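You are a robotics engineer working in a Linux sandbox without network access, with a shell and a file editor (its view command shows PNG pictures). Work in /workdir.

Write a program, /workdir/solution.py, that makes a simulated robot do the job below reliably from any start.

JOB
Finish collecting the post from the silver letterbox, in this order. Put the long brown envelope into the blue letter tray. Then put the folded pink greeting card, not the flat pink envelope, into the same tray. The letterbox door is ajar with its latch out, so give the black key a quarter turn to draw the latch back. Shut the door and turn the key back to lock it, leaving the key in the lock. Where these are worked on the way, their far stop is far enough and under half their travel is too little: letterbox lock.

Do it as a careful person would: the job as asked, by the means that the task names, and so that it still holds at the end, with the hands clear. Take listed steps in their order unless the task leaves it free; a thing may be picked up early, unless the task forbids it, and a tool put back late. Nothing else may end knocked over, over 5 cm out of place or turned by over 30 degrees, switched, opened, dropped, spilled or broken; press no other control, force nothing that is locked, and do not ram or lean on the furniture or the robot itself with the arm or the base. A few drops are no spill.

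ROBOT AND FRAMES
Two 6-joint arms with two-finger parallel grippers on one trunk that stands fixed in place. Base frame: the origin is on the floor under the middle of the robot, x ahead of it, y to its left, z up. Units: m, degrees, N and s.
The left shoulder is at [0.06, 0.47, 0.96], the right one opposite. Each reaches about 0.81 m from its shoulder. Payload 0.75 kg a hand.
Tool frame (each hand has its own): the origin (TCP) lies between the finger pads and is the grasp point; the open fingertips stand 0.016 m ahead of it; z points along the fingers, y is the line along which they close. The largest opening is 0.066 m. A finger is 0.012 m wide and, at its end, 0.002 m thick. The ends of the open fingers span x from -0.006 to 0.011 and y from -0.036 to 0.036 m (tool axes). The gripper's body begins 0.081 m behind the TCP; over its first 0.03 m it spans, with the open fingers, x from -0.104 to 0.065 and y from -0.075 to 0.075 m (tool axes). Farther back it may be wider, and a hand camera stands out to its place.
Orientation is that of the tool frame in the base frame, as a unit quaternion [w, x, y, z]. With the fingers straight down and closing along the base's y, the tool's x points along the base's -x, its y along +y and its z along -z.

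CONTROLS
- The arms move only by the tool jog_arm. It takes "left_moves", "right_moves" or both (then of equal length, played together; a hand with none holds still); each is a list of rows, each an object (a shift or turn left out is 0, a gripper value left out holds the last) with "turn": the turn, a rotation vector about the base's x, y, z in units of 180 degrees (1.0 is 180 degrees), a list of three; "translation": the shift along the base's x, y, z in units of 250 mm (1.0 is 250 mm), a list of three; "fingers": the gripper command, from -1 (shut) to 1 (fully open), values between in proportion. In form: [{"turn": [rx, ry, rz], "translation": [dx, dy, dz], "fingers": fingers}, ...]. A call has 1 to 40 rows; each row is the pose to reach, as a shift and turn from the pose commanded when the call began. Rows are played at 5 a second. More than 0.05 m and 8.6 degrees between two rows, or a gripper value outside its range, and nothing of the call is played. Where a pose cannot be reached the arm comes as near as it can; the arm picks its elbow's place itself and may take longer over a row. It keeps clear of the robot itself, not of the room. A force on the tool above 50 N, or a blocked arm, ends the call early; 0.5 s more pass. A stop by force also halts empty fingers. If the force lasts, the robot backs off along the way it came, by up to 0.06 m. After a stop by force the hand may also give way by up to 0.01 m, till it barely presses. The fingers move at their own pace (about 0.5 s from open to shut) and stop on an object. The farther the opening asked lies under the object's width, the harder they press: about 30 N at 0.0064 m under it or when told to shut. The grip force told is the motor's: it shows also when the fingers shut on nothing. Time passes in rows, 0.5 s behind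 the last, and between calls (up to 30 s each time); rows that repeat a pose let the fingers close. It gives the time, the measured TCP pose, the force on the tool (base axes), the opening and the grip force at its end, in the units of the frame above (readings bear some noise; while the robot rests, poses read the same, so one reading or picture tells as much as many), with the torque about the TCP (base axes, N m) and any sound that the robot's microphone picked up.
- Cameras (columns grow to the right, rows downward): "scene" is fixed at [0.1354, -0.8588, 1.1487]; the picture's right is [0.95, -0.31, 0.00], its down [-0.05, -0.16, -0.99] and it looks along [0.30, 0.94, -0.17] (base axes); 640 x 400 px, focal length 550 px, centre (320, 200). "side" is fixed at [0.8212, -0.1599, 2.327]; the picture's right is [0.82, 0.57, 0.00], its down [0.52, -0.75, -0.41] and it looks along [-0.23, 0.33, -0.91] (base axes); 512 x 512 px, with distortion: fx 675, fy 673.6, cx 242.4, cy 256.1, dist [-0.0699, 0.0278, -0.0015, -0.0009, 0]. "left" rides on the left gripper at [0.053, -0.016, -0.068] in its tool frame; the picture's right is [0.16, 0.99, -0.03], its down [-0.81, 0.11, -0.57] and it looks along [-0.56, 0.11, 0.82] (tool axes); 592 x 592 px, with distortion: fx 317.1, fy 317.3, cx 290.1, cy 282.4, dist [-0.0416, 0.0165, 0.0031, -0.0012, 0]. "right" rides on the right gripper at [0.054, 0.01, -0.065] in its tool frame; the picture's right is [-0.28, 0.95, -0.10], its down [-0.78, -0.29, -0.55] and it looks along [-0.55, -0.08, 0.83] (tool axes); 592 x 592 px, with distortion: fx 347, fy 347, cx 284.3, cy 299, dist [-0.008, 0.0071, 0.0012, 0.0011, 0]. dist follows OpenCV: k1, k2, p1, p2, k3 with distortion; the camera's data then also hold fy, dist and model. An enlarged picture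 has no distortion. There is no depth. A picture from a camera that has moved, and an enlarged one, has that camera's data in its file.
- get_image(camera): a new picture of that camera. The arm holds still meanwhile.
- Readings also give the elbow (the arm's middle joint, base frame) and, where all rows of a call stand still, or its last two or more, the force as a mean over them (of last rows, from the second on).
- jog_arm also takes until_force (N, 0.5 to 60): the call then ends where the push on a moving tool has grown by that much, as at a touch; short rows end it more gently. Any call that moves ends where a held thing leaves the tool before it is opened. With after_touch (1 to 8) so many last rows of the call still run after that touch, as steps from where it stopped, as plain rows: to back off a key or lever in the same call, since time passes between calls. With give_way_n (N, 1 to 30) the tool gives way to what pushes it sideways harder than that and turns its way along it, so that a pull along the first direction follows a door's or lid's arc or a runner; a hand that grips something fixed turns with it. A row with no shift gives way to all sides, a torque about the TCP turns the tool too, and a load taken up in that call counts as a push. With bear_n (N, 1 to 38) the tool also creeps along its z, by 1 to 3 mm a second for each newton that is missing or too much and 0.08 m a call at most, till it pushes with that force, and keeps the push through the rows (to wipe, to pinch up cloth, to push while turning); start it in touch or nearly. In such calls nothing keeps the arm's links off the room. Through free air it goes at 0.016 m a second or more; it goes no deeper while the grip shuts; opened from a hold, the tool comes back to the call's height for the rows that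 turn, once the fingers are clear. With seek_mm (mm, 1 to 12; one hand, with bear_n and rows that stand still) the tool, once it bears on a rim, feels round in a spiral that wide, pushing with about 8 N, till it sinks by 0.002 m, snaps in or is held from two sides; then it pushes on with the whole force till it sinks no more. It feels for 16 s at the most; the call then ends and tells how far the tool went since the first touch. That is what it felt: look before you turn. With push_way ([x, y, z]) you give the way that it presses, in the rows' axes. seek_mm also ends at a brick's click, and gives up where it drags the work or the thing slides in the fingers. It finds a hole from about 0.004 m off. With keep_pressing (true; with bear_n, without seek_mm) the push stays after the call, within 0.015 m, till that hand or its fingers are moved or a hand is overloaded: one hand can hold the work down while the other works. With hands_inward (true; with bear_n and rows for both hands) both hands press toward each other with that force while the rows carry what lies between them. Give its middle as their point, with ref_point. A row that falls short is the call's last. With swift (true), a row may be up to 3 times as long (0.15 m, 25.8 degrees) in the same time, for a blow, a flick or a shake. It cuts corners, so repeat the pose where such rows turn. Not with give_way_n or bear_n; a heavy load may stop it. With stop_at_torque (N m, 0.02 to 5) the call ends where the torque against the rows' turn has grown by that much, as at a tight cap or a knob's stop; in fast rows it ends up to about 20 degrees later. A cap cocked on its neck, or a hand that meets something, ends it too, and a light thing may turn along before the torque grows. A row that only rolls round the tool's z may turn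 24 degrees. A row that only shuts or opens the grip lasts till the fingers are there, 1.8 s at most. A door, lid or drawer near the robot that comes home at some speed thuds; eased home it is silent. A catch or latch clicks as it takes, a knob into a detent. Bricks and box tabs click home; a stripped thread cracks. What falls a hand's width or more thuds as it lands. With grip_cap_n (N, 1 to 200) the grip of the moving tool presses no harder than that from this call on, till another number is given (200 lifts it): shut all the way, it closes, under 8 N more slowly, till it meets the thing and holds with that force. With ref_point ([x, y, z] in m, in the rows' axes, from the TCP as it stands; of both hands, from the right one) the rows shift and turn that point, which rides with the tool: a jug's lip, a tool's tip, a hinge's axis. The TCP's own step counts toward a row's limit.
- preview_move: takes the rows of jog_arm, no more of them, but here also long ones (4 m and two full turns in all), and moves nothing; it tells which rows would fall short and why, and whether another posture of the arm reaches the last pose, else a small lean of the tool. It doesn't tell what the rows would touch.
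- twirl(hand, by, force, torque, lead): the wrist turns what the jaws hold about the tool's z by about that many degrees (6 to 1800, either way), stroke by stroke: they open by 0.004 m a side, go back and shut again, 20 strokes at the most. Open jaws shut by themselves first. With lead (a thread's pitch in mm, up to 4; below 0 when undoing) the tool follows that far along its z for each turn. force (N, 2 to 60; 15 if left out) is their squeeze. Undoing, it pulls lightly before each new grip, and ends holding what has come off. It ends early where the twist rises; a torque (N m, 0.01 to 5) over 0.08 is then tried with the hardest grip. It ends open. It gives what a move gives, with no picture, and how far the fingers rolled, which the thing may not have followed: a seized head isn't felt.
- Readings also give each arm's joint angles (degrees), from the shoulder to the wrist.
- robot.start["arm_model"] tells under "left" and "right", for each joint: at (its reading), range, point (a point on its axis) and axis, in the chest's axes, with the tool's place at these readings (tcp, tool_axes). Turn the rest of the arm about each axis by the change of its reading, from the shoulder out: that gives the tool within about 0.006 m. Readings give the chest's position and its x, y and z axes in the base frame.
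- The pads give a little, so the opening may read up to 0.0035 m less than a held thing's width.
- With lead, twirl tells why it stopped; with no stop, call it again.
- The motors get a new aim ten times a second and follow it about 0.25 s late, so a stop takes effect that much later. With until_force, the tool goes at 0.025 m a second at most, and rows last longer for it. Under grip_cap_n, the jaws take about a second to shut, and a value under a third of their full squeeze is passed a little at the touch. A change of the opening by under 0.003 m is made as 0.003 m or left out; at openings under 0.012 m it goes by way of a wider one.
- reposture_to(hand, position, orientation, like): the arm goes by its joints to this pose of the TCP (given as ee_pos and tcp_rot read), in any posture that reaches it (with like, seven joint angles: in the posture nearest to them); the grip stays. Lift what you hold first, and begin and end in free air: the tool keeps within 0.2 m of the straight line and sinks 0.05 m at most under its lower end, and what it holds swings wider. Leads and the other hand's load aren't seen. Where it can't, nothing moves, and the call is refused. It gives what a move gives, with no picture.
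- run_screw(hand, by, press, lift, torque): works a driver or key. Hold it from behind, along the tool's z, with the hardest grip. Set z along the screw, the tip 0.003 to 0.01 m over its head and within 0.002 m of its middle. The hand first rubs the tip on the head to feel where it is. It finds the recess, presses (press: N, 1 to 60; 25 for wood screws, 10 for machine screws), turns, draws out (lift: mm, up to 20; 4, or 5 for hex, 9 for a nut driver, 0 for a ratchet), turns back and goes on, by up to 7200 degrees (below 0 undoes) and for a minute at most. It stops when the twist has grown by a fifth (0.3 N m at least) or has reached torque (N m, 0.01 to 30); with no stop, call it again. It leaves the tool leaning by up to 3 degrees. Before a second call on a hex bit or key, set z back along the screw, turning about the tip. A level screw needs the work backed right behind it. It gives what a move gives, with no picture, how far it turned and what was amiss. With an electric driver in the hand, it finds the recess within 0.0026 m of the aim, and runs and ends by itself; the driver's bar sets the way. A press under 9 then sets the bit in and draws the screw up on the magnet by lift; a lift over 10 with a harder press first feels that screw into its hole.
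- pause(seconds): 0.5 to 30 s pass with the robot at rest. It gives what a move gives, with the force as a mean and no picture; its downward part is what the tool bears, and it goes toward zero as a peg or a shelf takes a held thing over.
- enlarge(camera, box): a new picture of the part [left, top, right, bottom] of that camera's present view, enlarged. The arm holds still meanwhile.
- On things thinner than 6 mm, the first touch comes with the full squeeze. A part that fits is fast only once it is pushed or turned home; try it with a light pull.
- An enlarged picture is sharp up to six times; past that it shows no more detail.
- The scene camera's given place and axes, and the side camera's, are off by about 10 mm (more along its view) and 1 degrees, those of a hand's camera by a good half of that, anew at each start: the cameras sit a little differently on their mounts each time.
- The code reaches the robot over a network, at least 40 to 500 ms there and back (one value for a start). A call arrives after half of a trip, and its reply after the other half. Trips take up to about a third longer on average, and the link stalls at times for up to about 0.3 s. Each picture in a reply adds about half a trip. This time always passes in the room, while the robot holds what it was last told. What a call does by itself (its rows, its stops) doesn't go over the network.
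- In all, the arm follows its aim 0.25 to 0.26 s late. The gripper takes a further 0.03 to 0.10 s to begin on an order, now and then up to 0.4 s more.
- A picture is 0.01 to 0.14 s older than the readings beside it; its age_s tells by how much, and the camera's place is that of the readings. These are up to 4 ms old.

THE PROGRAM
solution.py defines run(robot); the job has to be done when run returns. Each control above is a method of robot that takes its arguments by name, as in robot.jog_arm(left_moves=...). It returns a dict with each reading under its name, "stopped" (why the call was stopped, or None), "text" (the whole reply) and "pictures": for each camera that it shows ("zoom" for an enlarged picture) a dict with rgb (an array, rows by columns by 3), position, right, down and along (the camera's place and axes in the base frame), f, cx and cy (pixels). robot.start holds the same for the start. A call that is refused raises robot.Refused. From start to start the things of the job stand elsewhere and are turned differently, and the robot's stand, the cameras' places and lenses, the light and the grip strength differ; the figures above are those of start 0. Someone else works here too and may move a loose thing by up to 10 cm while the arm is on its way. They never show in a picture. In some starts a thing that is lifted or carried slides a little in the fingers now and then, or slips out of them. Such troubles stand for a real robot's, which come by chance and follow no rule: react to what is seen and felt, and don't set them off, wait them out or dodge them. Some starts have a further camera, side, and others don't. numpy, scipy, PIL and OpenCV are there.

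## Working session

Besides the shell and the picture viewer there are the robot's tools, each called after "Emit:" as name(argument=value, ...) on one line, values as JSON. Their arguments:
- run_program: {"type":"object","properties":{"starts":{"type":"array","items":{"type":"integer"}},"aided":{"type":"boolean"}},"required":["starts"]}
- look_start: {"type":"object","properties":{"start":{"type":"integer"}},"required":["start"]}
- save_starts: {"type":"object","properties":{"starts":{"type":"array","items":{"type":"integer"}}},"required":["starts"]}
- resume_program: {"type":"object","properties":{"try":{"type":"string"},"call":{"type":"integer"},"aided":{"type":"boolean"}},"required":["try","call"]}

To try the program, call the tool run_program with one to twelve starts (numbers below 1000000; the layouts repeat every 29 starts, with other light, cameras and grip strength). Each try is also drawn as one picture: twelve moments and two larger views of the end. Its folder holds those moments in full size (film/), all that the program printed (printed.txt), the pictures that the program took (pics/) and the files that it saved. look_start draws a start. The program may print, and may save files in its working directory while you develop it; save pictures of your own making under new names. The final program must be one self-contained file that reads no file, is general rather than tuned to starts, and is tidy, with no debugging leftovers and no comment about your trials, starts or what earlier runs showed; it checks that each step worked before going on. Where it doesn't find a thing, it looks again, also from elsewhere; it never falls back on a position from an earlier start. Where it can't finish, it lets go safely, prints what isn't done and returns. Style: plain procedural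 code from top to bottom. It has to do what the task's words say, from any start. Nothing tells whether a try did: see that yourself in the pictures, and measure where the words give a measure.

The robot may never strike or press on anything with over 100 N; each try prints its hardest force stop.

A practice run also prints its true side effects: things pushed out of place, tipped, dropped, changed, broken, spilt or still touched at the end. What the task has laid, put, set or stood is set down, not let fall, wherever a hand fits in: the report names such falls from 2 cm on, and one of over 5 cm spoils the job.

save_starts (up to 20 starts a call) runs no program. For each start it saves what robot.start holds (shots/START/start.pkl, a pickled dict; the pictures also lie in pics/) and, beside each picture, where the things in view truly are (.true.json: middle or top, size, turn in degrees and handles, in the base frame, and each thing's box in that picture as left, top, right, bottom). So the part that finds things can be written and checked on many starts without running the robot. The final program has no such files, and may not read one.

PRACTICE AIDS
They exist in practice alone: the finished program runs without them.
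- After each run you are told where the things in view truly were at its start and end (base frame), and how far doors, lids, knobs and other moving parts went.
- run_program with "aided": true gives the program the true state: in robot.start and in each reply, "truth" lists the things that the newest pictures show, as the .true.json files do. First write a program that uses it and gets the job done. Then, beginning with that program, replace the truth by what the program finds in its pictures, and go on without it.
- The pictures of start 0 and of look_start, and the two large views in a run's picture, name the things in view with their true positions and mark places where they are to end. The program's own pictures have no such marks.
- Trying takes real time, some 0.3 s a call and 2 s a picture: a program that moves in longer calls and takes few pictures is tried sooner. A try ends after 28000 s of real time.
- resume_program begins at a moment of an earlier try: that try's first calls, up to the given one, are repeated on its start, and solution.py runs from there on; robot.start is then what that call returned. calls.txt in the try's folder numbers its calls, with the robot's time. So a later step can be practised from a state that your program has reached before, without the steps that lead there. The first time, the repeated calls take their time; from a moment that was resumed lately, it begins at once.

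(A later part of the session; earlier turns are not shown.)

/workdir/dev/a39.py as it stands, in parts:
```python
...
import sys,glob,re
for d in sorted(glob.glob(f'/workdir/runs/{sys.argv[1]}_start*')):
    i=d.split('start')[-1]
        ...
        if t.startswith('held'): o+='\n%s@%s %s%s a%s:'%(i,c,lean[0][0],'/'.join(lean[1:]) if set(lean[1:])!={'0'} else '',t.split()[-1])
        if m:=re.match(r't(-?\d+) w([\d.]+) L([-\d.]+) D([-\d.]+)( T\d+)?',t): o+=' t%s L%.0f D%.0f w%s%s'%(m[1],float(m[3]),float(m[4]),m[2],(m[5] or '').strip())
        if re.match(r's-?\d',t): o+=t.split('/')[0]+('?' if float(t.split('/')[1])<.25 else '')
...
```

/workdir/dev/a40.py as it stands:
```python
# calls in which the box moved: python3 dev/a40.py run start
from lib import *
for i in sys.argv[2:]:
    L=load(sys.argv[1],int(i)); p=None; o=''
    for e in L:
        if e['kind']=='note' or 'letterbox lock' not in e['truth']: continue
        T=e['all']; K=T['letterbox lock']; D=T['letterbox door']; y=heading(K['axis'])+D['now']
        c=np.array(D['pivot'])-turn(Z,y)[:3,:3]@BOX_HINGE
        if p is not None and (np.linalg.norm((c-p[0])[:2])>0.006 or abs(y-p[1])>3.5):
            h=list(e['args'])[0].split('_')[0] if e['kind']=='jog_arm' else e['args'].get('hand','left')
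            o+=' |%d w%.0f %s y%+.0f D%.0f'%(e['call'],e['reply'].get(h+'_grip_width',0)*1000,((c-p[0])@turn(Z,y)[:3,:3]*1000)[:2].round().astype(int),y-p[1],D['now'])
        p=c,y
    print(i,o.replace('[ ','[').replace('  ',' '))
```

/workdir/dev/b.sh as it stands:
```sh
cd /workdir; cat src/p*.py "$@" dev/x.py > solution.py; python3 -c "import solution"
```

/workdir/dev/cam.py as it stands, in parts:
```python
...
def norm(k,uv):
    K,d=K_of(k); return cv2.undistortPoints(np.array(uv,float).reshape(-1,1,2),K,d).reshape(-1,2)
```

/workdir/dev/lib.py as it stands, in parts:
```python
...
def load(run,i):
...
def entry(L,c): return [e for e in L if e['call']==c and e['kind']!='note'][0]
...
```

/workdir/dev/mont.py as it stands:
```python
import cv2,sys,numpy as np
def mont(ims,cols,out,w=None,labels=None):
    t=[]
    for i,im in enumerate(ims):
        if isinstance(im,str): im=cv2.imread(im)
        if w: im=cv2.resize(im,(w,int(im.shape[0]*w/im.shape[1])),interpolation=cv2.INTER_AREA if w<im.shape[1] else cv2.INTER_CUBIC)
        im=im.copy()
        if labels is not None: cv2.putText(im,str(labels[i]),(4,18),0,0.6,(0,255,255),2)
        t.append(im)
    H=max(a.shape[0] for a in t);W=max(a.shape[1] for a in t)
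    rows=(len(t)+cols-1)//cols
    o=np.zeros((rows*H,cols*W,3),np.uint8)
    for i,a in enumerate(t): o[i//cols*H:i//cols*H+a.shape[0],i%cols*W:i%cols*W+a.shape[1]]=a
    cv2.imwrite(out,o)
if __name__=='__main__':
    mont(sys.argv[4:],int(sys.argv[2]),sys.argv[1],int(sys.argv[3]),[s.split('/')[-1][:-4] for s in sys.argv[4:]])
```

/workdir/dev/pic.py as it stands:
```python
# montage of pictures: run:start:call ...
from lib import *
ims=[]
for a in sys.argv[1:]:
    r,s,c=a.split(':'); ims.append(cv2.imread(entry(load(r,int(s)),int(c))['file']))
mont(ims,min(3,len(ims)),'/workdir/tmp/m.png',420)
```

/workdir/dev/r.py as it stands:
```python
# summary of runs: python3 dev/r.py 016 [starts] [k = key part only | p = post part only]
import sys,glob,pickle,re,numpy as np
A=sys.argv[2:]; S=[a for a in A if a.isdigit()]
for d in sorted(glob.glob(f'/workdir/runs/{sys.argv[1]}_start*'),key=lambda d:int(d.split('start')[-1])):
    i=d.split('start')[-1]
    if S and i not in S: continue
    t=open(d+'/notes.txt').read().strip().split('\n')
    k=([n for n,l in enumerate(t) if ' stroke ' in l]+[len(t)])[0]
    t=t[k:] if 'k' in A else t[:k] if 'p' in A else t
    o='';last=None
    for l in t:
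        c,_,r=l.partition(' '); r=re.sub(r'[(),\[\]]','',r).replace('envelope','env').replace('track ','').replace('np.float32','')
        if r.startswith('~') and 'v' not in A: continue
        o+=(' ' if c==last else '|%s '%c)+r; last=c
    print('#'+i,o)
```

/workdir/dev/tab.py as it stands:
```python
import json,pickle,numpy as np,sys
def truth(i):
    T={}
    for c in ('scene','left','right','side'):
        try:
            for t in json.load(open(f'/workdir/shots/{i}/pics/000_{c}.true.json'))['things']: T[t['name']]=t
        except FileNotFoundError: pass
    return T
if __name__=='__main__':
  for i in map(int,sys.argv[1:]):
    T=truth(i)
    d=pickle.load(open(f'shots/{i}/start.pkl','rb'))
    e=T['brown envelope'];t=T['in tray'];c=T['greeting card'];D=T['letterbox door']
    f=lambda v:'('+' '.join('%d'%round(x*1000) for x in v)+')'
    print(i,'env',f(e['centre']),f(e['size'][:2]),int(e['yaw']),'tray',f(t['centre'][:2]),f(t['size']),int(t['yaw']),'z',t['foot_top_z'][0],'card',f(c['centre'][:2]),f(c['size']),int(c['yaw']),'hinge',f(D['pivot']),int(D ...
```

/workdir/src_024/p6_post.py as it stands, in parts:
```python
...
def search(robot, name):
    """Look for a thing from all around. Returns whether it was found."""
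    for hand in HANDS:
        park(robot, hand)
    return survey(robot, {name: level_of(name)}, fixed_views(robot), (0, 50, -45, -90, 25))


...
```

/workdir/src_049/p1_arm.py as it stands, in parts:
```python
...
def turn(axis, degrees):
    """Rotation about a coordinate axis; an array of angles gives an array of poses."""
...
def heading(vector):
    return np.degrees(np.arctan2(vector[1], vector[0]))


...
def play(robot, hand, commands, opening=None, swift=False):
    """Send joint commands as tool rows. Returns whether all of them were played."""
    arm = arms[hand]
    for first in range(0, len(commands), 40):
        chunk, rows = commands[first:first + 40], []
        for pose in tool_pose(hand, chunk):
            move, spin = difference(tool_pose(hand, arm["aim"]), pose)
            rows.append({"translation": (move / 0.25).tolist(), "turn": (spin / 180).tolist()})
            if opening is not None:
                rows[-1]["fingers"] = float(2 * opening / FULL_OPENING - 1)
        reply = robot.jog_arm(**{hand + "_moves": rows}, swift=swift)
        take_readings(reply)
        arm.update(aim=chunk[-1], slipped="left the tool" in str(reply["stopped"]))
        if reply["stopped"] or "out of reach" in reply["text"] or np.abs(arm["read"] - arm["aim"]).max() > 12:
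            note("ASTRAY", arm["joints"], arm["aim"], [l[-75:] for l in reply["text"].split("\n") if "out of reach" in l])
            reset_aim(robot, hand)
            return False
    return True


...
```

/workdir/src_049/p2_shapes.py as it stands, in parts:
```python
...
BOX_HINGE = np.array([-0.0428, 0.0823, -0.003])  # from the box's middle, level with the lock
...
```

Emit:
run_program(starts=[4001,4002,4003,4004])

```text
start 4001: the program ran to its end; ended at 278 s after 128 calls; force stops 0; side effects: none; picture: runs/050_start4001/film.png
truly, at the start (base frame, m): brown envelope middle [0.621, -0.248, 1.051], turned -135.0 degrees; in tray middle [0.657, 0.212, 0.779], turned -4.0 degrees; greeting card middle [0.335, -0.13, 0.823], turned -110.0 degrees; letterbox lock middle [0.474, -0.228, 0.894], turned to 0.0 degrees (shut 0.0, open 90.0); letterbox door middle [0.537, -0.197, 0.889], turned to 25.0 degrees (shut 0.0, open 112.0); desk lamp middle [0.061, -0.842, 0.978], turned -135.0 degrees; letter scale tare button middle [0.171, -0.744, 0.764], slid to -0.0 (shut 0.0, open 0.002); letter scale middle [0.271, -0.765, 0.754], turned -135.0 degrees; pink envelope middle [0.105, -0.627, 0.745], turned -47.0 degrees; ink pad middle [0.284, -0.532, 0.753], turned -117.0 degrees
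truly, at the end (base frame, m): brown envelope middle [0.67, 0.245, 0.749], turned 74.0 degrees; in tray middle [0.657, 0.212, 0.779], turned -4.0 degrees; greeting card middle [0.647, 0.173, 0.78], turned -7.0 degrees; letterbox door middle [0.564, -0.236, 0.889], turned to -0.0 degrees (shut 0.0, open 112.0); black key middle [0.519, -0.279, 0.894], turned -39.0 degrees
truly, parts that move: letterbox lock turns from 0 (shut) to 90 (open) degrees: 0 at the start, 0 to 90 on the way, 0 at the end; letterbox door turns from 0 (shut) to 112 (open) degrees: 25 at the start, -0 to 25 on the way, -0 at the end; letter scale tare button slides from 0 (shut) to 2 (open) mm: -0 at the start, -0 to -0 on the way, -0 at the end; cabinet door turns from 0 (shut) to 115 (open) degrees: 0 at the start, 0 to 0 on the way, 0 at the end

start 4002: the program ran to its end; ended at 218 s after 94 calls; force stops 0; side effects: none; picture: runs/050_start4002/film.png
truly, at the start (base frame, m): brown envelope middle [0.563, 0.387, 0.968], turned -44.0 degrees; in tray middle [0.408, 0.649, 0.718], turned 127.0 degrees; greeting card middle [0.486, 0.051, 0.758], turned 110.0 degrees; letterbox door middle [0.517, 0.31, 0.819], turned to 25.0 degrees (shut 0.0, open 112.0); letterbox middle [0.577, 0.36, 0.827], turned -44.0 degrees; black key middle [0.529, 0.254, 0.824], turned 21.0 degrees
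truly, at the end (base frame, m): brown envelope middle [0.432, 0.658, 0.691], turned 35.0 degrees; in tray middle [0.408, 0.649, 0.718], turned 127.0 degrees; greeting card middle [0.416, 0.661, 0.718], turned -46.0 degrees; letterbox lock middle [0.597, 0.293, 0.824], turned to 0.1 degrees (shut 0.0, open 90.0); letterbox door middle [0.546, 0.332, 0.819], turned to 0.0 degrees (shut 0.0, open 112.0)
truly, parts that move: letterbox door turns from 0 (shut) to 112 (open) degrees: 25 at the start, -0 to 25 on the way, 0 at the end; letterbox lock turns from 0 (shut) to 90 (open) degrees: 0 at the start, 0 to 90 on the way, 0.1 at the end

start 4003: the program ran to its end; ended at 293 s after 119 calls; force stops 0; side effects: none; picture: runs/050_start4003/film.png
truly, at the start (base frame, m): brown envelope middle [0.663, -0.139, 1.042], turned -96.0 degrees; in tray middle [0.472, 0.233, 0.773], turned 60.0 degrees; greeting card middle [0.384, -0.302, 0.817], turned -13.0 degrees; letterbox lock middle [0.538, -0.216, 0.887], turned to 0.0 degrees (shut 0.0, open 90.0); letterbox door middle [0.567, -0.153, 0.882], turned to 25.0 degrees (shut 0.0, open 112.0); black key middle [0.528, -0.2, 0.887], turned -31.0 degrees
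truly, at the end (base frame, m): brown envelope middle [0.473, 0.242, 0.744], turned -179.0 degrees; in tray middle [0.505, 0.232, 0.773], turned 58.0 degrees; greeting card middle [0.495, 0.208, 0.774], turned 30.0 degrees; letterbox lock middle [0.614, -0.24, 0.887], turned to 0.0 degrees (shut 0.0, open 90.0); letterbox door middle [0.61, -0.17, 0.882], turned to 0.0 degrees (shut 0.0, open 112.0)
truly, parts that move: letterbox lock turns from 0 (shut) to 90 (open) degrees: 0 at the start, 0 to 90 on the way, 0 at the end; letterbox door turns from 0 (shut) to 112 (open) degrees: 25 at the start, -0 to 25 on the way, 0 at the end

start 4004: the program ran to its end; ended at 239 s after 107 calls; force stops 0; side effects: none; picture: runs/050_start4004/film.png
truly, at the start (base frame, m): brown envelope middle [0.435, 0.487, 0.975], turned -48.0 degrees; in tray middle [0.148, 0.662, 0.725], turned 143.0 degrees; greeting card middle [0.309, 0.054, 0.765], turned -91.0 degrees; letterbox lock middle [0.408, 0.354, 0.831], turned to 0.0 degrees (shut 0.0, open 90.0); letterbox door middle [0.383, 0.413, 0.826], turned to 25.0 degrees (shut 0.0, open 112.0)
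truly, at the end (base frame, m): brown envelope middle [0.188, 0.666, 0.698], turned -127.0 degrees; in tray middle [0.149, 0.663, 0.725], turned 143.0 degrees; greeting card middle [0.153, 0.65, 0.725], turned 164.0 degrees; letterbox lock middle [0.468, 0.39, 0.831], turned to 0.0 degrees (shut 0.0, open 90.0); letterbox door middle [0.419, 0.431, 0.826], turned to 0.0 degrees (shut 0.0, open 112.0); letterbox middle [0.449, 0.461, 0.834], turned -46.0 degrees; black key middle [0.452, 0.384, 0.831], turned 46.0 degrees
truly, parts that move: letterbox lock turns from 0 (shut) to 90 (open) degrees: 0 at the start, 0 to 90 on the way, 0 at the end; letterbox door turns from 0 (shut) to 112 (open) degrees: 25 at the start, -0 to 25 on the way, 0 at the end
```

```bash
cd /workdir && sh dev/b.sh && cat > dev/g.py <<'E'
# anomaly digest: python3 dev/g.py RUN [starts]
from lib import *
import re
for d in sorted(glob.glob(f'/workdir/runs/{sys.argv[1]}_start*'),key=lambda d:int(d.split('start')[-1])):
    i=int(d.split('start')[-1])
    if sys.argv[2:] and str(i) not in sys.argv[2:]: continue
    L=load(sys.argv[1],i); o=''; last={}; p=p0=None; st=0
    for e in L:
        c=e['call']
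        if e['kind']=='note':
            t=e['text']
            if t.startswith('pick'): o+=' %d%s%s'%(c,t[5].upper(),t.split()[-3][0])
            elif t.startswith('held'): o+=' %dK'%c
            elif t.startswith('push'): o+=' %dP'%c
            elif t.startswith('STOP'): o+=' %dSTOP(%s)'%(c,'slip' if 'left the tool' in t else t[20:70])
            elif t.startswith('ASTRAY'): o+=' %dA'%c
            elif t.startswith('REFUSED'): o+=' %dREF'%c
            elif t.startswith('look '): o+=' %d?%s'%(c,t[5]) if not t.startswith('look tray') else ''
            elif t.startswith('chi') and int(t[3:])>25: o+=' %d%s'%(c,t)
            elif t.startswith('mount') and float(t.split()[1])<.85: o+=' '+t
            elif t.startswith('door') and float(t.split()[1])<.63: o+='d'
            elif t.startswith('BOX') and abs(float(t.split()[1])-float(re.search(r'D([-\d.]+)',t)[1]))>2.5: o+=' %d%s'%(c,t)
            elif t.startswith('KEY') and abs(float(t.split()[1])-float(re.search(r'L([-\d.]+)',t)[1]))>11: o+=' %d%s'%(c,t)
            elif t.startswith('END') and 'None' not in t[:9] or t.startswith('Trace'): o+=' '+t[-200:]
            continue
        for n,T in e['truth'].items():
            if n in('brown envelope','greeting card','black key') or 'letterbox' in n: continue
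            if n in last and np.linalg.norm(np.subtract(T['centre'],last[n]))>0.006: o+=' %d<%s %.0f>'%(c,n,1000*np.linalg.norm(np.subtract(T['centre'],last[n])))
            last[n]=T['centre']
        if 'letterbox lock' in e['truth'] and 'letterbox door' in e['truth']:
            K=e['all']['letterbox lock']; D=e['all']['letterbox door']; y=heading(K['axis'])+D['now']
            p=np.array(D['pivot'])-turn(Z,y)[:3,:3]@BOX_HINGE,y; p0=p0 or p
    print('%d/%d'%(i,i%29),o,'| box %.0fmm %+.0f'%(1000*np.linalg.norm(p[0]-p0[0]),p[1]-p0[1]),L[-1]['text'].split(' ',4)[-1] if L[-1]['kind']=='note' else '')
E
python3 dev/g.py 048; python3 dev/g.py 049
```

```text
300/10  14El 33Cl 52P 65K 86K | box 11mm +3 -3,-1 t2
301/11  14El 32Cl 45chi87 51chi95 58P 71K 80A 90K | box 3mm +4 -2,0 t4
303/13  12chi29 12El 31Cr 52Cl 78K 101K | box 5mm +5 -2,-1 t2
304/14  12El 30Cl 52A 62K 82K 108K | box 6mm +4 -3,0 t2
305/15  12El 30Cr 50Cl 72P 73A 90K 109K | box 8mm +2 -2,0 t2
306/16  14El 27chi49 33chi89 39Cl 58P 71K 85A 87A 95K | box 2mm +1 -1,0 t2
307/17  12El 30Cl 55K 76K | box 2mm +1 -2,0 t2
308/18  12chi26 12El 30Cl 44chi71 51chi37 60K 81K | box 5mm +5 -2,0 t2
309/19  12El 34Cl 61K 75P 89K | box 6mm +7 -3,0 t2
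310/20  14El 33Cl 52P 65K 83K | box 1mm +2 -2,0 t2
311/21  12El 31Cr 52Cl 72P 86K 102K | box 7mm +3 -3,0 t2
312/22  12Er 34Cr 66K 84K | box 8mm +5 -2,-1 t2
313/23  12El 30Cl 56K 74K | box 3mm +2 -2,0 t2
314/24  12El 30Cr 51Fl 87K 105K | box 8mm +4 -2,0 t2
315/25  12El 30Cr 51Cl 78K 97K | box 5mm +3 -3,-1 t2
316/26  12El 30Cr 51Cl 80K 100K | box 7mm +6 -3,0 t8
317/27  16El 40Cl 52chi423 56chi494 63P 76K 93K | box 3mm +3 -1,0 t2
318/28  12Er 31El 49Cl 79K 90A 100K | box 2mm +1 -2,0 t2
```

Emit:
run_program(starts=[4003,5000,5001,5002,5003,5004,5005,5006,5007,5008,5009,5010], aided=true)

```text
start 4003: the program ran to its end; ended at 293 s after 117 calls; force stops 0; side effects: none; picture: runs/051_start4003/film.png
truly, at the start (base frame, m): brown envelope middle [0.663, -0.139, 1.042], turned -96.0 degrees; in tray middle [0.472, 0.233, 0.773], turned 60.0 degrees; greeting card middle [0.384, -0.302, 0.817], turned -13.0 degrees; letterbox lock middle [0.538, -0.216, 0.887], turned to 0.0 degrees (shut 0.0, open 90.0); letterbox door middle [0.567, -0.153, 0.882], turned to 25.0 degrees (shut 0.0, open 112.0); black key middle [0.528, -0.2, 0.887], turned -31.0 degrees
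truly, at the end (base frame, m): brown envelope middle [0.478, 0.249, 0.744], turned -171.0 degrees; in tray middle [0.506, 0.232, 0.773], turned 58.0 degrees; greeting card middle [0.5, 0.203, 0.774], turned 35.0 degrees; letterbox lock middle [0.616, -0.238, 0.887], turned to 0.1 degrees (shut 0.0, open 90.0); letterbox door middle [0.612, -0.169, 0.882], turned to 0.2 degrees (shut 0.0, open 112.0)
truly, parts that move: letterbox lock turns from 0 (shut) to 90 (open) degrees: 0 at the start, 0 to 90 on the way, 0.1 at the end; letterbox door turns from 0 (shut) to 112 (open) degrees: 25 at the start, -0 to 25 on the way, 0.2 at the end

start 5000: the program ran to its end; ended at 265 s after 120 calls; force stops 0; side effects: none; picture: runs/051_start5000/film.png
truly, at the start (base frame, m): brown envelope middle [0.62, 0.007, 0.933], turned -96.0 degrees; in tray middle [0.55, 0.315, 0.693], turned -94.0 degrees; greeting card middle [0.499, -0.248, 0.732], turned 95.0 degrees; letterbox lock middle [0.509, -0.059, 0.795], turned to 0.0 degrees (shut 0.0, open 90.0); letterbox door middle [0.535, -0.003, 0.79], turned to 25.0 degrees (shut 0.0, open 112.0); black key middle [0.5, -0.045, 0.795], turned -31.0 degrees; letterbox middle [0.609, -0.018, 0.798], turned -96.0 degrees
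truly, at the end (base frame, m): brown envelope middle [0.597, 0.314, 0.667], turned -4.0 degrees; in tray middle [0.55, 0.315, 0.693], turned -94.0 degrees; greeting card middle [0.561, 0.3, 0.694], turned 77.0 degrees; letterbox lock middle [0.583, -0.075, 0.795], turned to 0.1 degrees (shut 0.0, open 90.0); letterbox door middle [0.575, -0.014, 0.79], turned to 0.0 degrees (shut 0.0, open 112.0)
truly, parts that move: letterbox lock turns from 0 (shut) to 90 (open) degrees: 0 at the start, 0 to 90 on the way, 0.1 at the end; letterbox door turns from 0 (shut) to 112 (open) degrees: 25 at the start, -0 to 25 on the way, 0 at the end; letter scale tare button slides from 0 (shut) to 2 (open) mm: -0 at the start, -0 to -0 on the way, -0 at the end

start 5001: the program ran to its end; ended at 258 s after 130 calls; force stops 0; side effects: none; picture: runs/051_start5001/film.png
truly, at the start (base frame, m): brown envelope middle [0.636, 0.046, 0.986], turned -89.0 degrees; in tray middle [0.453, 0.402, 0.732], turned 167.0 degrees; greeting card middle [0.251, -0.246, 0.773], turned -144.0 degrees; letterbox lock middle [0.527, -0.038, 0.84], turned to 0.0 degrees (shut 0.0, open 90.0); letterbox door middle [0.548, 0.024, 0.835], turned to 25.0 degrees (shut 0.0, open 112.0); black key middle [0.516, -0.025, 0.839], turned -24.0 degrees
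truly, at the end (base frame, m): brown envelope middle [0.449, 0.353, 0.705], turned -101.0 degrees; in tray middle [0.453, 0.402, 0.732], turned 167.0 degrees; greeting card middle [0.435, 0.401, 0.733], turned -24.0 degrees; letterbox lock middle [0.599, -0.041, 0.84], turned to 0.0 degrees (shut 0.0, open 90.0); letterbox door middle [0.586, 0.023, 0.835], turned to 0.2 degrees (shut 0.0, open 112.0)
truly, parts that move: letterbox lock turns from 0 (shut) to 90 (open) degrees: 0 at the start, 0 to 90 on the way, 0 at the end; letterbox door turns from 0 (shut) to 112 (open) degrees: 25 at the start, -0 to 25 on the way, 0.2 at the end

start 5002: the program ran to its end; ended at 292 s after 116 calls; force stops 0; side effects: none; picture: runs/051_start5002/film.png
truly, at the start (base frame, m): brown envelope middle [0.622, 0.107, 0.967], turned -85.0 degrees; in tray middle [0.454, 0.379, 0.716], turned -21.0 degrees; greeting card middle [0.312, -0.049, 0.756], turned -119.0 degrees; letterbox lock middle [0.521, 0.016, 0.822], turned to 0.0 degrees (shut 0.0, open 90.0); letterbox door middle [0.537, 0.079, 0.817], turned to 25.0 degrees (shut 0.0, open 112.0); black key middle [0.51, 0.028, 0.822], turned -20.0 degrees; letterbox middle [0.615, 0.078, 0.825], turned -85.0 degrees
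truly, at the end (base frame, m): brown envelope middle [0.48, 0.42, 0.689], turned 67.0 degrees; in tray middle [0.455, 0.379, 0.716], turned -21.0 degrees; greeting card middle [0.452, 0.398, 0.716], turned -14.0 degrees; letterbox lock middle [0.603, 0.016, 0.822], turned to 0.0 degrees (shut 0.0, open 90.0); letterbox door middle [0.582, 0.077, 0.817], turned to 0.0 degrees (shut 0.0, open 112.0)
truly, parts that move: letterbox lock turns from 0 (shut) to 90 (open) degrees: 0 at the start, 0 to 86.9 on the way, 0 at the end; letterbox door turns from 0 (shut) to 112 (open) degrees: 25 at the start, -0 to 25 on the way, 0 at the end

start 5003: the program ran to its end; ended at 263 s after 121 calls; force stops 0; side effects: none; picture: runs/051_start5003/film.png
truly, at the start (base frame, m): brown envelope middle [0.622, -0.025, 0.935], turned -94.0 degrees; in tray middle [0.609, 0.284, 0.692], turned 17.0 degrees; greeting card middle [0.394, -0.35, 0.731], turned -87.0 degrees; letterbox lock middle [0.512, -0.096, 0.795], turned to 0.0 degrees (shut 0.0, open 90.0); letterbox door middle [0.536, -0.038, 0.79], turned to 25.0 degrees (shut 0.0, open 112.0); black key middle [0.502, -0.082, 0.795], turned -29.0 degrees; letterbox middle [0.611, -0.051, 0.798], turned -94.0 degrees; kitchen roll middle [0.693, -0.264, 0.762], turned -46.0 degrees
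truly, at the end (base frame, m): brown envelope middle [0.618, 0.261, 0.666], turned -74.0 degrees; in tray middle [0.609, 0.284, 0.692], turned 17.0 degrees; greeting card middle [0.638, 0.244, 0.692], turned -142.0 degrees; letterbox lock middle [0.582, -0.108, 0.795], turned to 1.0 degrees (shut 0.0, open 90.0); letterbox door middle [0.578, -0.046, 0.79], turned to 0.1 degrees (shut 0.0, open 112.0)
truly, parts that move: letterbox lock turns from 0 (shut) to 90 (open) degrees: 0 at the start, 0 to 90 on the way, 1 at the end; letterbox door turns from 0 (shut) to 112 (open) degrees: 25 at the start, -0 to 25 on the way, 0.1 at the end; letter scale tare button slides from 0 (shut) to 2 (open) mm: -0 at the start, -0 to -0 on the way, -0 at the end

start 5004: the program ran to its end; ended at 250 s after 108 calls; force stops 0; side effects: none; picture: runs/051_start5004/film.png
truly, at the start (base frame, m): brown envelope middle [0.462, 0.457, 0.961], turned -47.0 degrees; in tray middle [0.18, 0.657, 0.712], turned -161.0 degrees; greeting card middle [0.444, 0.121, 0.751], turned -46.0 degrees; letterbox lock middle [0.438, 0.324, 0.817], turned to 0.0 degrees (shut 0.0, open 90.0); letterbox door middle [0.412, 0.383, 0.812], turned to 25.0 degrees (shut 0.0, open 112.0); black key middle [0.421, 0.327, 0.817], turned 18.0 degrees; letterbox middle [0.474, 0.43, 0.82], turned -47.0 degrees
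truly, at the end (base frame, m): brown envelope middle [0.211, 0.662, 0.685], turned -71.0 degrees; in tray middle [0.18, 0.657, 0.712], turned -161.0 degrees; greeting card middle [0.19, 0.649, 0.712], turned -154.0 degrees; letterbox lock middle [0.491, 0.359, 0.817], turned to 0.1 degrees (shut 0.0, open 90.0); letterbox door middle [0.443, 0.401, 0.812], turned to 0.0 degrees (shut 0.0, open 112.0)
truly, parts that move: letterbox lock turns from 0 (shut) to 90 (open) degrees: 0 at the start, 0 to 90 on the way, 0.1 at the end; letterbox door turns from 0 (shut) to 112 (open) degrees: 25 at the start, -0 to 25 on the way, 0 at the end

start 5005: the program ran to its end; ended at 196 s after 98 calls; force stops 0; side effects: none; picture: runs/051_start5005/film.png
truly, at the start (base frame, m): brown envelope middle [0.65, 0.167, 1.058], turned -85.0 degrees; in tray middle [0.621, 0.439, 0.784], turned -103.0 degrees; greeting card middle [0.349, -0.098, 0.828], turned -117.0 degrees; letterbox lock middle [0.541, 0.066, 0.9], turned to 0.0 degrees (shut 0.0, open 90.0); letterbox door middle [0.558, 0.135, 0.895], turned to 25.0 degrees (shut 0.0, open 112.0); black key middle [0.528, 0.079, 0.9], turned -20.0 degrees
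truly, at the end (base frame, m): brown envelope middle [0.631, 0.467, 0.755], turned -13.0 degrees; in tray middle [0.621, 0.44, 0.784], turned -103.0 degrees; greeting card middle [0.604, 0.409, 0.785], turned 16.0 degrees; letterbox lock middle [0.619, 0.063, 0.9], turned to 0.0 degrees (shut 0.0, open 90.0); letterbox door middle [0.601, 0.131, 0.895], turned to 0.2 degrees (shut 0.0, open 112.0)
truly, parts that move: letterbox lock turns from 0 (shut) to 90 (open) degrees: 0 at the start, 0 to 90 on the way, 0 at the end; letterbox door turns from 0 (shut) to 112 (open) degrees: 25 at the start, -0 to 25 on the way, 0.2 at the end

start 5006: the program ran to its end; ended at 230 s after 95 calls; force stops 0; side effects: none; picture: runs/051_start5006/film.png
truly, at the start (base frame, m): brown envelope middle [0.653, 0.057, 1.048], turned -95.0 degrees; in tray middle [0.439, 0.385, 0.778], turned 84.0 degrees; greeting card middle [0.348, -0.135, 0.821], turned 101.0 degrees; letterbox lock middle [0.528, -0.021, 0.892], turned to 0.0 degrees (shut 0.0, open 90.0); letterbox door middle [0.557, 0.043, 0.887], turned to 25.0 degrees (shut 0.0, open 112.0); black key middle [0.518, -0.006, 0.892], turned -30.0 degrees
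truly, at the end (base frame, m): brown envelope middle [0.463, 0.377, 0.748], turned -8.0 degrees; in tray middle [0.439, 0.385, 0.778], turned 84.0 degrees; greeting card middle [0.454, 0.404, 0.778], turned 157.0 degrees; letterbox lock middle [0.6, -0.044, 0.892], turned to 0.0 degrees (shut 0.0, open 90.0); letterbox door middle [0.597, 0.026, 0.887], turned to -0.0 degrees (shut 0.0, open 112.0)
truly, parts that move: letterbox lock turns from 0 (shut) to 90 (open) degrees: 0 at the start, 0 to 90 on the way, 0 at the end; letterbox door turns from 0 (shut) to 112 (open) degrees: 25 at the start, -0 to 25 on the way, -0 at the end

start 5007: the program ran to its end; ended at 236 s after 103 calls; force stops 0; side effects: brown envelope was let fall 2 cm into its place; picture: runs/051_start5007/film.png
truly, at the start (base frame, m): brown envelope middle [0.631, 0.071, 0.963], turned -86.0 degrees; in tray middle [0.522, 0.376, 0.713], turned -86.0 degrees; greeting card middle [0.408, -0.135, 0.753], turned 83.0 degrees; letterbox lock middle [0.529, -0.018, 0.819], turned to 0.0 degrees (shut 0.0, open 90.0); letterbox door middle [0.545, 0.045, 0.814], turned to 25.0 degrees (shut 0.0, open 112.0); black key middle [0.517, -0.005, 0.819], turned -21.0 degrees; letterbox middle [0.623, 0.043, 0.822], turned -86.0 degrees
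truly, at the end (base frame, m): brown envelope middle [0.572, 0.379, 0.686], turned 4.0 degrees; in tray middle [0.522, 0.376, 0.713], turned -86.0 degrees; greeting card middle [0.54, 0.369, 0.713], turned -96.0 degrees; letterbox lock middle [0.608, -0.018, 0.819], turned to 0.0 degrees (shut 0.0, open 90.0); letterbox door middle [0.586, 0.043, 0.814], turned to 0.2 degrees (shut 0.0, open 112.0)
truly, parts that move: letterbox lock turns from 0 (shut) to 90 (open) degrees: 0 at the start, 0 to 90 on the way, 0 at the end; letterbox door turns from 0 (shut) to 112 (open) degrees: 25 at the start, -0 to 25 on the way, 0.2 at the end

start 5008: the program ran to its end; ended at 257 s after 103 calls; force stops 0; side effects: none; picture: runs/051_start5008/film.png
truly, at the start (base frame, m): brown envelope middle [0.455, 0.5, 0.986], turned -43.0 degrees; in tray middle [0.181, 0.651, 0.732], turned -55.0 degrees; greeting card middle [0.427, 0.215, 0.773], turned -37.0 degrees; letterbox lock middle [0.44, 0.363, 0.84], turned to 0.0 degrees (shut 0.0, open 90.0); letterbox door middle [0.41, 0.421, 0.835], turned to 25.0 degrees (shut 0.0, open 112.0); black key middle [0.423, 0.365, 0.84], turned 22.0 degrees; letterbox middle [0.469, 0.473, 0.843], turned -43.0 degrees
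truly, at the end (base frame, m): brown envelope middle [0.169, 0.647, 0.705], turned -131.0 degrees; in tray middle [0.181, 0.651, 0.732], turned -55.0 degrees; greeting card middle [0.146, 0.632, 0.733], turned -48.0 degrees; letterbox lock middle [0.498, 0.404, 0.84], turned to 0.1 degrees (shut 0.0, open 90.0); letterbox door middle [0.444, 0.44, 0.835], turned to 0.2 degrees (shut 0.0, open 112.0); letterbox middle [0.471, 0.474, 0.843], turned -39.0 degrees; black key middle [0.482, 0.397, 0.84], turned 50.0 degrees
truly, parts that move: letterbox lock turns from 0 (shut) to 90 (open) degrees: 0 at the start, 0 to 90 on the way, 0.1 at the end; letterbox door turns from 0 (shut) to 112 (open) degrees: 25 at the start, -0 to 25 on the way, 0.2 at the end

start 5009: the program ran to its end; ended at 284 s after 125 calls; force stops 0; side effects: none; picture: runs/051_start5009/film.png
truly, at the start (base frame, m): brown envelope middle [0.637, -0.042, 0.94], turned -94.0 degrees; in tray middle [0.528, 0.304, 0.701], turned 33.0 degrees; greeting card middle [0.39, -0.176, 0.739], turned -9.0 degrees; letterbox lock middle [0.528, -0.112, 0.802], turned to 0.0 degrees (shut 0.0, open 90.0); letterbox door middle [0.552, -0.055, 0.798], turned to 25.0 degrees (shut 0.0, open 112.0); black key middle [0.519, -0.098, 0.802], turned -29.0 degrees; letterbox middle [0.626, -0.068, 0.805], turned -94.0 degrees
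truly, at the end (base frame, m): brown envelope middle [0.556, 0.278, 0.675], turned -39.0 degrees; in tray middle [0.528, 0.302, 0.701], turned 33.0 degrees; greeting card middle [0.511, 0.277, 0.701], turned -22.0 degrees; letterbox lock middle [0.601, -0.121, 0.802], turned to 0.1 degrees (shut 0.0, open 90.0); letterbox door middle [0.596, -0.06, 0.798], turned to 0.2 degrees (shut 0.0, open 112.0)
truly, parts that move: letterbox lock turns from 0 (shut) to 90 (open) degrees: 0 at the start, 0 to 90 on the way, 0.1 at the end; letterbox door turns from 0 (shut) to 112 (open) degrees: 25 at the start, -0 to 25 on the way, 0.2 at the end

start 5010: the program ran to its end; ended at 247 s after 110 calls; force stops 0; side effects: letterbox tipped; pen pot was pushed out of place; letterbox was pushed out of place; picture: runs/051_start5010/film.png
truly, at the start (base frame, m): brown envelope middle [0.684, -0.396, 1.074], turned -96.0 degrees; in tray middle [0.562, -0.038, 0.799], turned -47.0 degrees; greeting card middle [0.424, -0.786, 0.844], turned -17.0 degrees; letterbox lock middle [0.556, -0.474, 0.916], turned to 0.0 degrees (shut 0.0, open 90.0); letterbox door middle [0.586, -0.41, 0.91], turned to 25.0 degrees (shut 0.0, open 112.0); black key middle [0.546, -0.459, 0.915], turned -31.0 degrees
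truly, at the end (base frame, m): brown envelope middle [0.58, -0.028, 0.77], turned 14.0 degrees; in tray middle [0.562, -0.038, 0.799], turned -47.0 degrees; greeting card middle [0.527, -0.09, 0.8], turned 147.0 degrees; letterbox door middle [0.348, -0.512, 0.786], turned to -0.0 degrees (shut 0.0, open 112.0); letterbox middle [0.339, -0.504, 0.832], turned -91.0 degrees
truly, parts that move: letterbox lock turns from 0 (shut) to 90 (open) degrees: 0 at the start, 0 to 74.5 on the way, 74.5 at the end; letterbox door turns from 0 (shut) to 112 (open) degrees: 25 at the start, -0 to 25 on the way, -0 at the end; letter scale tare button slides from 0 (shut) to 2 (open) mm: -0 at the start, -0 to -0 on the way, -0 at the end
Not done: the letterbox isn't seen to be shut and locked with its key in
```

```bash
cd /workdir && python3 dev/g.py 051; python3 dev/r.py 051 5010 k | cut -c1-1500; python3 dev/a40.py 051 5010
```

```text
4003/1  12El 26<in tray 9> 27<in tray 8> 28<in tray 17> 31chi67 31Cr 51Cl 81K 99K | box 8mm +4 -4,0 t2
5000/12  12El 30Cr 49Cl 76K 90P 103K | box 9mm +7 -2,0 t2
5001/13  12El 31Cr 51Cl 84K 113K | box 10mm +5 -2,-1 t2
5002/14  12El 30Cl 59K 78K 102K | box 12mm +7 -2,0 t2
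5003/15  12El 30Cr 50Cl 72P 85K 104K | box 10mm +3 -3,0 t2
5004/16  14El 33Cl 52P 64K 90K | box 1mm +0 -3,0 t2
5005/17  12El 30Cl 58K 80K | box 5mm +4 -4,0 t2
5006/18  12El 30Cl 55K 76K | box 4mm +2 -3,0 t2
5007/19  12El 30Cl 58K 69A 86K | box 11mm +10 -4,0 t2
5008/20  14El 26chi33 32Cl 51P 66K 85K | box 1mm +4 -3,0 t2
5009/21  12El 31Cr 51Cl 72P 87K 108K | box 14mm +3 -3,0 t2
5010/22  12Er 30Cr 38STOP(slip) 38A 43Cr 51STOP(slip) 51A 56Cr 64STOP(slip) 64A 69Fr 76<pen pot 11> 90BOX 16.5 1.6 L0.0 D25.0 97K 100STOP(slip) 100Adddddddddd 106<pen pot 55>dddddddddddddddddddd END the letterbox isn't seen to be shut and locked with its key in L74.5 D-0.0 T90 0,-2 t83 | box 113mm +96 seen to be shut and locked with its key in L74.5 D-0.0 T90 0,-2 t83
#5010 |88 stroke right 0 0 0 0 145 0.0 ajar 25.0|90 door 0.9 7 -1 -3 0 0 1 chi1 BOX 16.5 1.6 L0.0 D25.0 stroke right 0 0 0 0 145 0.0 ajar 16.5|93 door 0.89 -2 -1 -2 0 0 0 chi1 KEY 3 17 L0.0 D25.0|97 held 0.005 0.0|99 t55 w11.2 L10.4 D22.9 T1|100 STOP stopped in row 5 right hand: the held thing left the tool; the commanded pose is now the measured one heard: thud ASTRAY  22.  30. 126.  55. -75.  33.  22.  28. 126.  54. -76.  35. |105 door 0.17 108 -61 -34 -18 24 24 door 0.2 85 -34 -58 8 -15 37 door 0.14 -67 -24 12 4 5 -49 door 0.24 -85 -14 -10 1 4 -40 door 0.0 -80 -6 -22 0 1 -26 door 0.0 -55 -94 -6 -12 -10 11 door 0.0 -60 80 0 0 0 0 door 0.2 67 -41 -67 10 -9 -1 door 0.24 50 -33 -60 5 -10 -9 door 0.0 60 80 0 0 0 0 stroke right 0 0 0 0 146 0.0 ajar 16.0|106 heard: thud|107 door 0.17 21 -22 23 14 -9 11 door 0.19 31 9 -30 4 2 13 door 0.0 -51 -57 -54 3 -1 -2 door 0.28 3 49 -86 -1 1 -16 door 0.11 -58 41 55 -1 0 5 door 0.17 -33 -97 -5 7 1 9 door 0.12 -55 114 -17 2 -6 -5 door 0.19 151 18 23 12 3 38 door 0.19 151 18 23 11 3 38 door 0.16 113 161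 17 -9 -15 22|109 door 0.14 13 116 20 -12 -13 -15 door 0.11 18 75 19 0 -3 6 door 0.19 6 28 -97 13 -3 -13 door 0.0 -27 46 -103 -4 -1 -22 door 0.19 -30 -8 -43 -3 3 3 door 0.14 -41 -152 29 13 -12 20 door 0.15 -34 99 -27 3 -2 7 door 0.18 149 -34 29 16 7 45 door 0.18 149 -35 29 16 7 45 door 0.18 148 174 -32 -4 8 17|110 END the letterbox isn't seen to be shut and locked with its key in L74.5 D-0.0 T90 0-2 t83
5010  |100 w0 [20 -2] y-13 D0 |101 w0 [45 16] y+17 D0 |102 w16 [28 8] y+6 D-0 |103 w16 [-14 -3] y-5 D-0 |104 w65 [-6 -2] y-4 D-0 |106 w66 [25 176] y+96 D-0
```

View /workdir/runs/051_start5010/film.png

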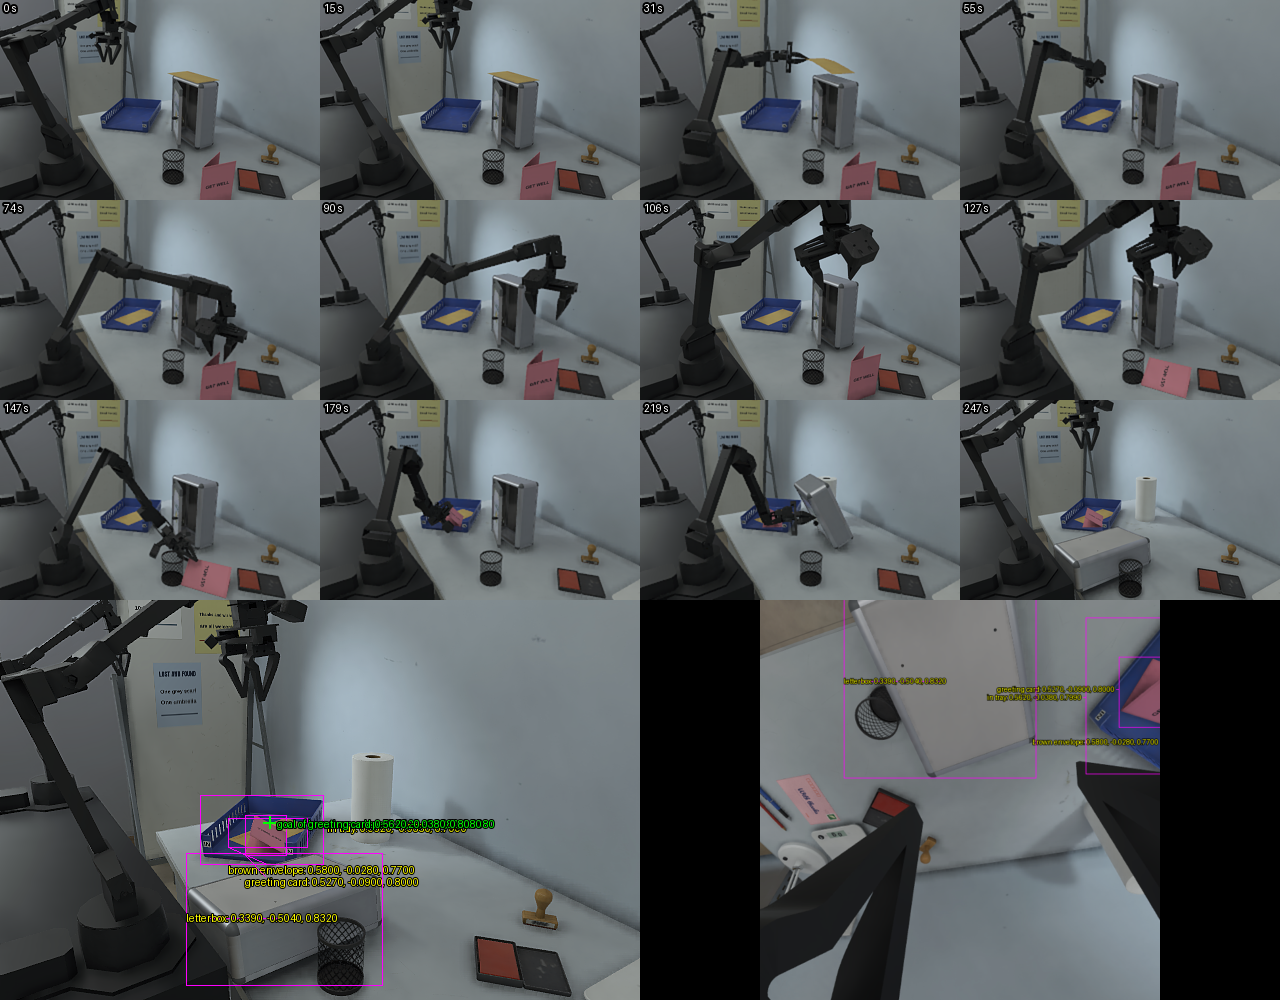

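```bash
cd /workdir; cat dev/j.py; python3 - <<'E'
import sys; sys.path.insert(0,'dev')
from lib import *
L=load('051',5010)
for c in list(range(35,41))+list(range(49,53))+list(range(62,66))+list(range(74,80)):
    e=entry(L,c); r=e['reply']; T=e['all']['greeting card']
    if 'right_grip_width' in r: print(c,e['kind'],e['args'] if e['kind']=='jog_arm' else '',r['t'],r['right_grip_width'],r['right_grip_force'],r['right_ee_pos'],T['centre'],T.get('tilt'),T['yaw'],(r['stopped'] or '')[:30])
for c in range(96,107):
    e=entry(L,c); r=e['reply']; T=e['all']
    if 'right_grip_width' in r: print(c,e['args'] if e['kind']=='jog_arm' else '',r['t'],r['right_grip_width'],r['right_grip_force'],r['right_ee_pos'],r['right_joint angles'][-1],T['black key']['centre'],T['letterbox lock']['axis'],T['letterbox door']['axis'],T['letterbox lock']['now'],T['letterbox door']['now'])
E
```

```text
# joints per call: python3 dev/j.py run start from to [thing]
from lib import *
np.set_printoptions(precision=0)
L=load(*sys.argv[1:3]); C=[e for e in L if e['kind']!='note']
for e,nx in zip(C,C[1:]+C[-1:]):
    if int(sys.argv[3])<=e['call']<=int(sys.argv[4]) and e['kind'] in('jog_arm','reposture_to'):
        h=e['args'].get('hand') or list(e['args'])[0].split('_')[0]; take_readings(e['reply']); a=arms[h]
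        t=[{k:e['all'][n][k] for k in ('centre','yaw','tilt','now') if k in e['all'][n]} for n in e['all'] for w in sys.argv[5:] if n.endswith(w)]
        print(e['call'],e['kind'][:3],h[0],e['args'].get(h+'_moves'),a['joints'],'aim',nx['arms'][h].get('aim'),a['pose'][:3,3]*1000,a['opening'],*[list(x.values()) for x in t])
35 jog_arm {'right_moves': 6} 72.8 0.0418 0.0 [0.4536, -0.7704, 0.9798] [0.424, -0.786, 0.844] 1 -17.0 
36 jog_arm {'right_moves': 4} 74.4 0.0418 0.1 [0.454, -0.7698, 0.9229] [0.424, -0.786, 0.844] 1 -17.0 
37 jog_arm {'right_moves': 3} 75.8 0.0011 22.0 [0.4526, -0.7701, 0.9225] [0.423, -0.79, 0.844] 1 -17.0 
38 jog_arm {'right_moves': 7} 78.1 0.0 16.7 [0.4528, -0.7702, 0.9826] [0.444, -0.782, 0.844] 1 -15.0 stopped in row 5 (right hand):
39 reposture_to  79.1 0.0 15.9 [0.4527, -0.7708, 0.9829] [0.444, -0.782, 0.844] 1 -15.0 
40 jog_arm {'right_moves': 20} 84.0 0.0659 0.0 [0.2786, -0.8333, 1.1688] [0.444, -0.782, 0.844] 1 -15.0 
49 jog_arm {'right_moves': 4} 95.3 0.0421 0.0 [0.4706, -0.7661, 0.9194] [0.444, -0.782, 0.844] 1 -15.0 
50 jog_arm {'right_moves': 3} 96.7 0.0011 22.1 [0.4691, -0.7663, 0.9183] [0.443, -0.784, 0.844] 1 -16.0 
51 jog_arm {'right_moves': 7} 99.0 0.0 17.0 [0.4681, -0.7669, 0.9824] [0.469, -0.77, 0.844] 2 -12.0 stopped in row 5 (right hand):
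52 reposture_to  100.0 0.0 16.9 [0.4677, -0.7667, 0.9824] [0.469, -0.77, 0.844] 2 -12.0 
62 jog_arm {'right_moves': 4} 116.9 0.0421 0.0 [0.494, -0.8018, 0.9194] [0.469, -0.77, 0.844] 2 -12.0 
63 jog_arm {'right_moves': 3} 118.3 0.0007 21.9 [0.4944, -0.8023, 0.9195] [0.468, -0.771, 0.843] 5 -13.0 
64 jog_arm {'right_moves': 7} 120.7 0.0 17.2 [0.4949, -0.8039, 0.9905] [0.485, -0.706, 0.795] 90 30.0 stopped in row 6 (right hand):
65 reposture_to  121.7 0.0 17.5 [0.4949, -0.8044, 0.9905] [0.485, -0.706, 0.795] 90 30.0 
75 jog_arm {'right_moves': 4} 145.5 0.0421 0.1 [0.4699, -0.5996, 0.8492] [0.485, -0.706, 0.795] 90 30.0 
76 jog_arm {'right_moves': 4} 147.1 0.0421 0.3 [0.4819, -0.6352, 0.8254] [0.485, -0.706, 0.795] 90 30.0 
77 jog_arm {'right_moves': 3} 148.5 0.0007 21.7 [0.4831, -0.6367, 0.8271] [0.501, -0.699, 0.8] 98 42.0 
78 jog_arm {'right_moves': 6} 150.5 0.0007 21.8 [0.4762, -0.6226, 0.9058] [0.5, -0.669, 0.853] 74 38.0 
96 {'right_moves': 1} 212.7 0.0349 0.0 [0.5317, -0.4415, 0.9179] -105.2 [0.546, -0.459, 0.915] [0.86, -0.52, 0.0] [0.0, 0.0, -1.0] 0.0 25.0
97 {'right_moves': 3} 214.1 0.005 21.7 [0.5315, -0.4419, 0.9184] -104.9 [0.546, -0.459, 0.916] [0.86, -0.51, 0.0] [0.0, 0.0, -1.0] 0.0 25.0
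98 {'right_moves': 1} 215.1 0.005 22.4 [0.5333, -0.4424, 0.9187] -104.9 [0.548, -0.459, 0.916] [0.86, -0.5, 0.0] [0.0, 0.0, -1.0] 0.0 24.2
99 {'right_moves': 3} 216.5 0.0112 22.3 [0.5333, -0.4431, 0.9199] -55.3 [0.547, -0.461, 0.915] [0.88, -0.48, 0.01] [0.02, 0.0, -1.0] 10.4 22.9
100 {'right_moves': 5} 218.6 0.0 17.0 [0.5333, -0.4436, 0.9201] 34.5 [0.554, -0.457, 0.893] [0.84, -0.29, 0.47] [0.44, -0.15, -0.88] 74.3 0.2
101  219.6 0.0 17.0 [0.5326, -0.4445, 0.9188] 34.5 [0.586, -0.477, 0.866] [0.72, -0.03, 0.69] [0.69, -0.02, -0.72] 74.3 0.2
102 {'right_moves': 3} 221.0 0.0155 0.0 [0.5324, -0.4449, 0.9185] 34.3 [0.614, -0.481, 0.859] [0.67, 0.04, 0.74] [0.74, 0.04, -0.67] 74.3 -0.0
103 {'right_moves': 7} 223.2 0.0155 0.1 [0.4974, -0.426, 0.9137] 35.9 [0.588, -0.471, 0.852] [0.63, -0.02, 0.78] [0.78, -0.03, -0.63] 74.3 -0.0
104 {'right_moves': 3} 224.6 0.0652 0.2 [0.4963, -0.4268, 0.9134] 36.0 [0.587, -0.463, 0.864] [0.7, -0.07, 0.71] [0.71, -0.07, -0.7] 74.3 -0.0
106 {'right_moves': 25} 232.7 0.0655 0.0 [0.4301, -0.3872, 1.1438] 46.3 [0.341, -0.574, 0.786] [0.0, 0.15, 0.99] [1.0, -0.02, 0.0] 74.5 -0.0
```

```bash
cd /workdir && grep -l "left the tool" runs/*/notes.txt | while read f; do k=$(grep -n -m1 stroke $f | cut -d: -f1); head -${k:-999} $f | grep "left the tool" | cut -c1-30 | tr '\n' ';' | sed "s|^|$f |"; echo; done | grep STOP; grep -h BOX runs/04[1-9]*/notes.txt runs/051*/notes.txt | awk '{d=substr($6,2); e=$3-d; if (e<0) e=-e; b=($4<2)?"<2":($4<3)?"<3":($4<4)?"<4":($4<6)?"<6":">6"; n[b]++; s[b]+=e; if(e>m[b])m[b]=e} END{for(b in n) print b,n[b],s[b]/n[b],m[b]}'; python3 dev/pic.py 051:5010:90 051:5010:93
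```

```text
runs/021_start17/notes.txt 55 STOP stopped in row 4 (left;74 STOP stopped in row 1 (left;
runs/021_start22/notes.txt 72 STOP stopped in row 3 (righ;101 STOP stopped in row 1 (rig;
runs/022_start17/notes.txt 86 STOP stopped in row 4 (left;110 STOP stopped in row 4 (lef;131 STOP stopped in row 4 (lef;194 STOP stopped in row 2 (lef;
runs/022_start22/notes.txt 94 STOP stopped in row 4 (righ;116 STOP stopped in row 4 (rig;139 STOP stopped in row 4 (rig;160 STOP stopped in row 4 (rig;180 STOP stopped in row 1 (rig;
runs/024_start119/notes.txt 52 STOP stopped in row 7 (left;
runs/051_start5010/notes.txt 38 STOP stopped in row 5 (righ;51 STOP stopped in row 5 (righ;64 STOP stopped in row 6 (righ;
<2 2 13.7 18.9
<4 6 0.4 1
<6 65 0.372308 1
>6 336 0.353274 2.5
```

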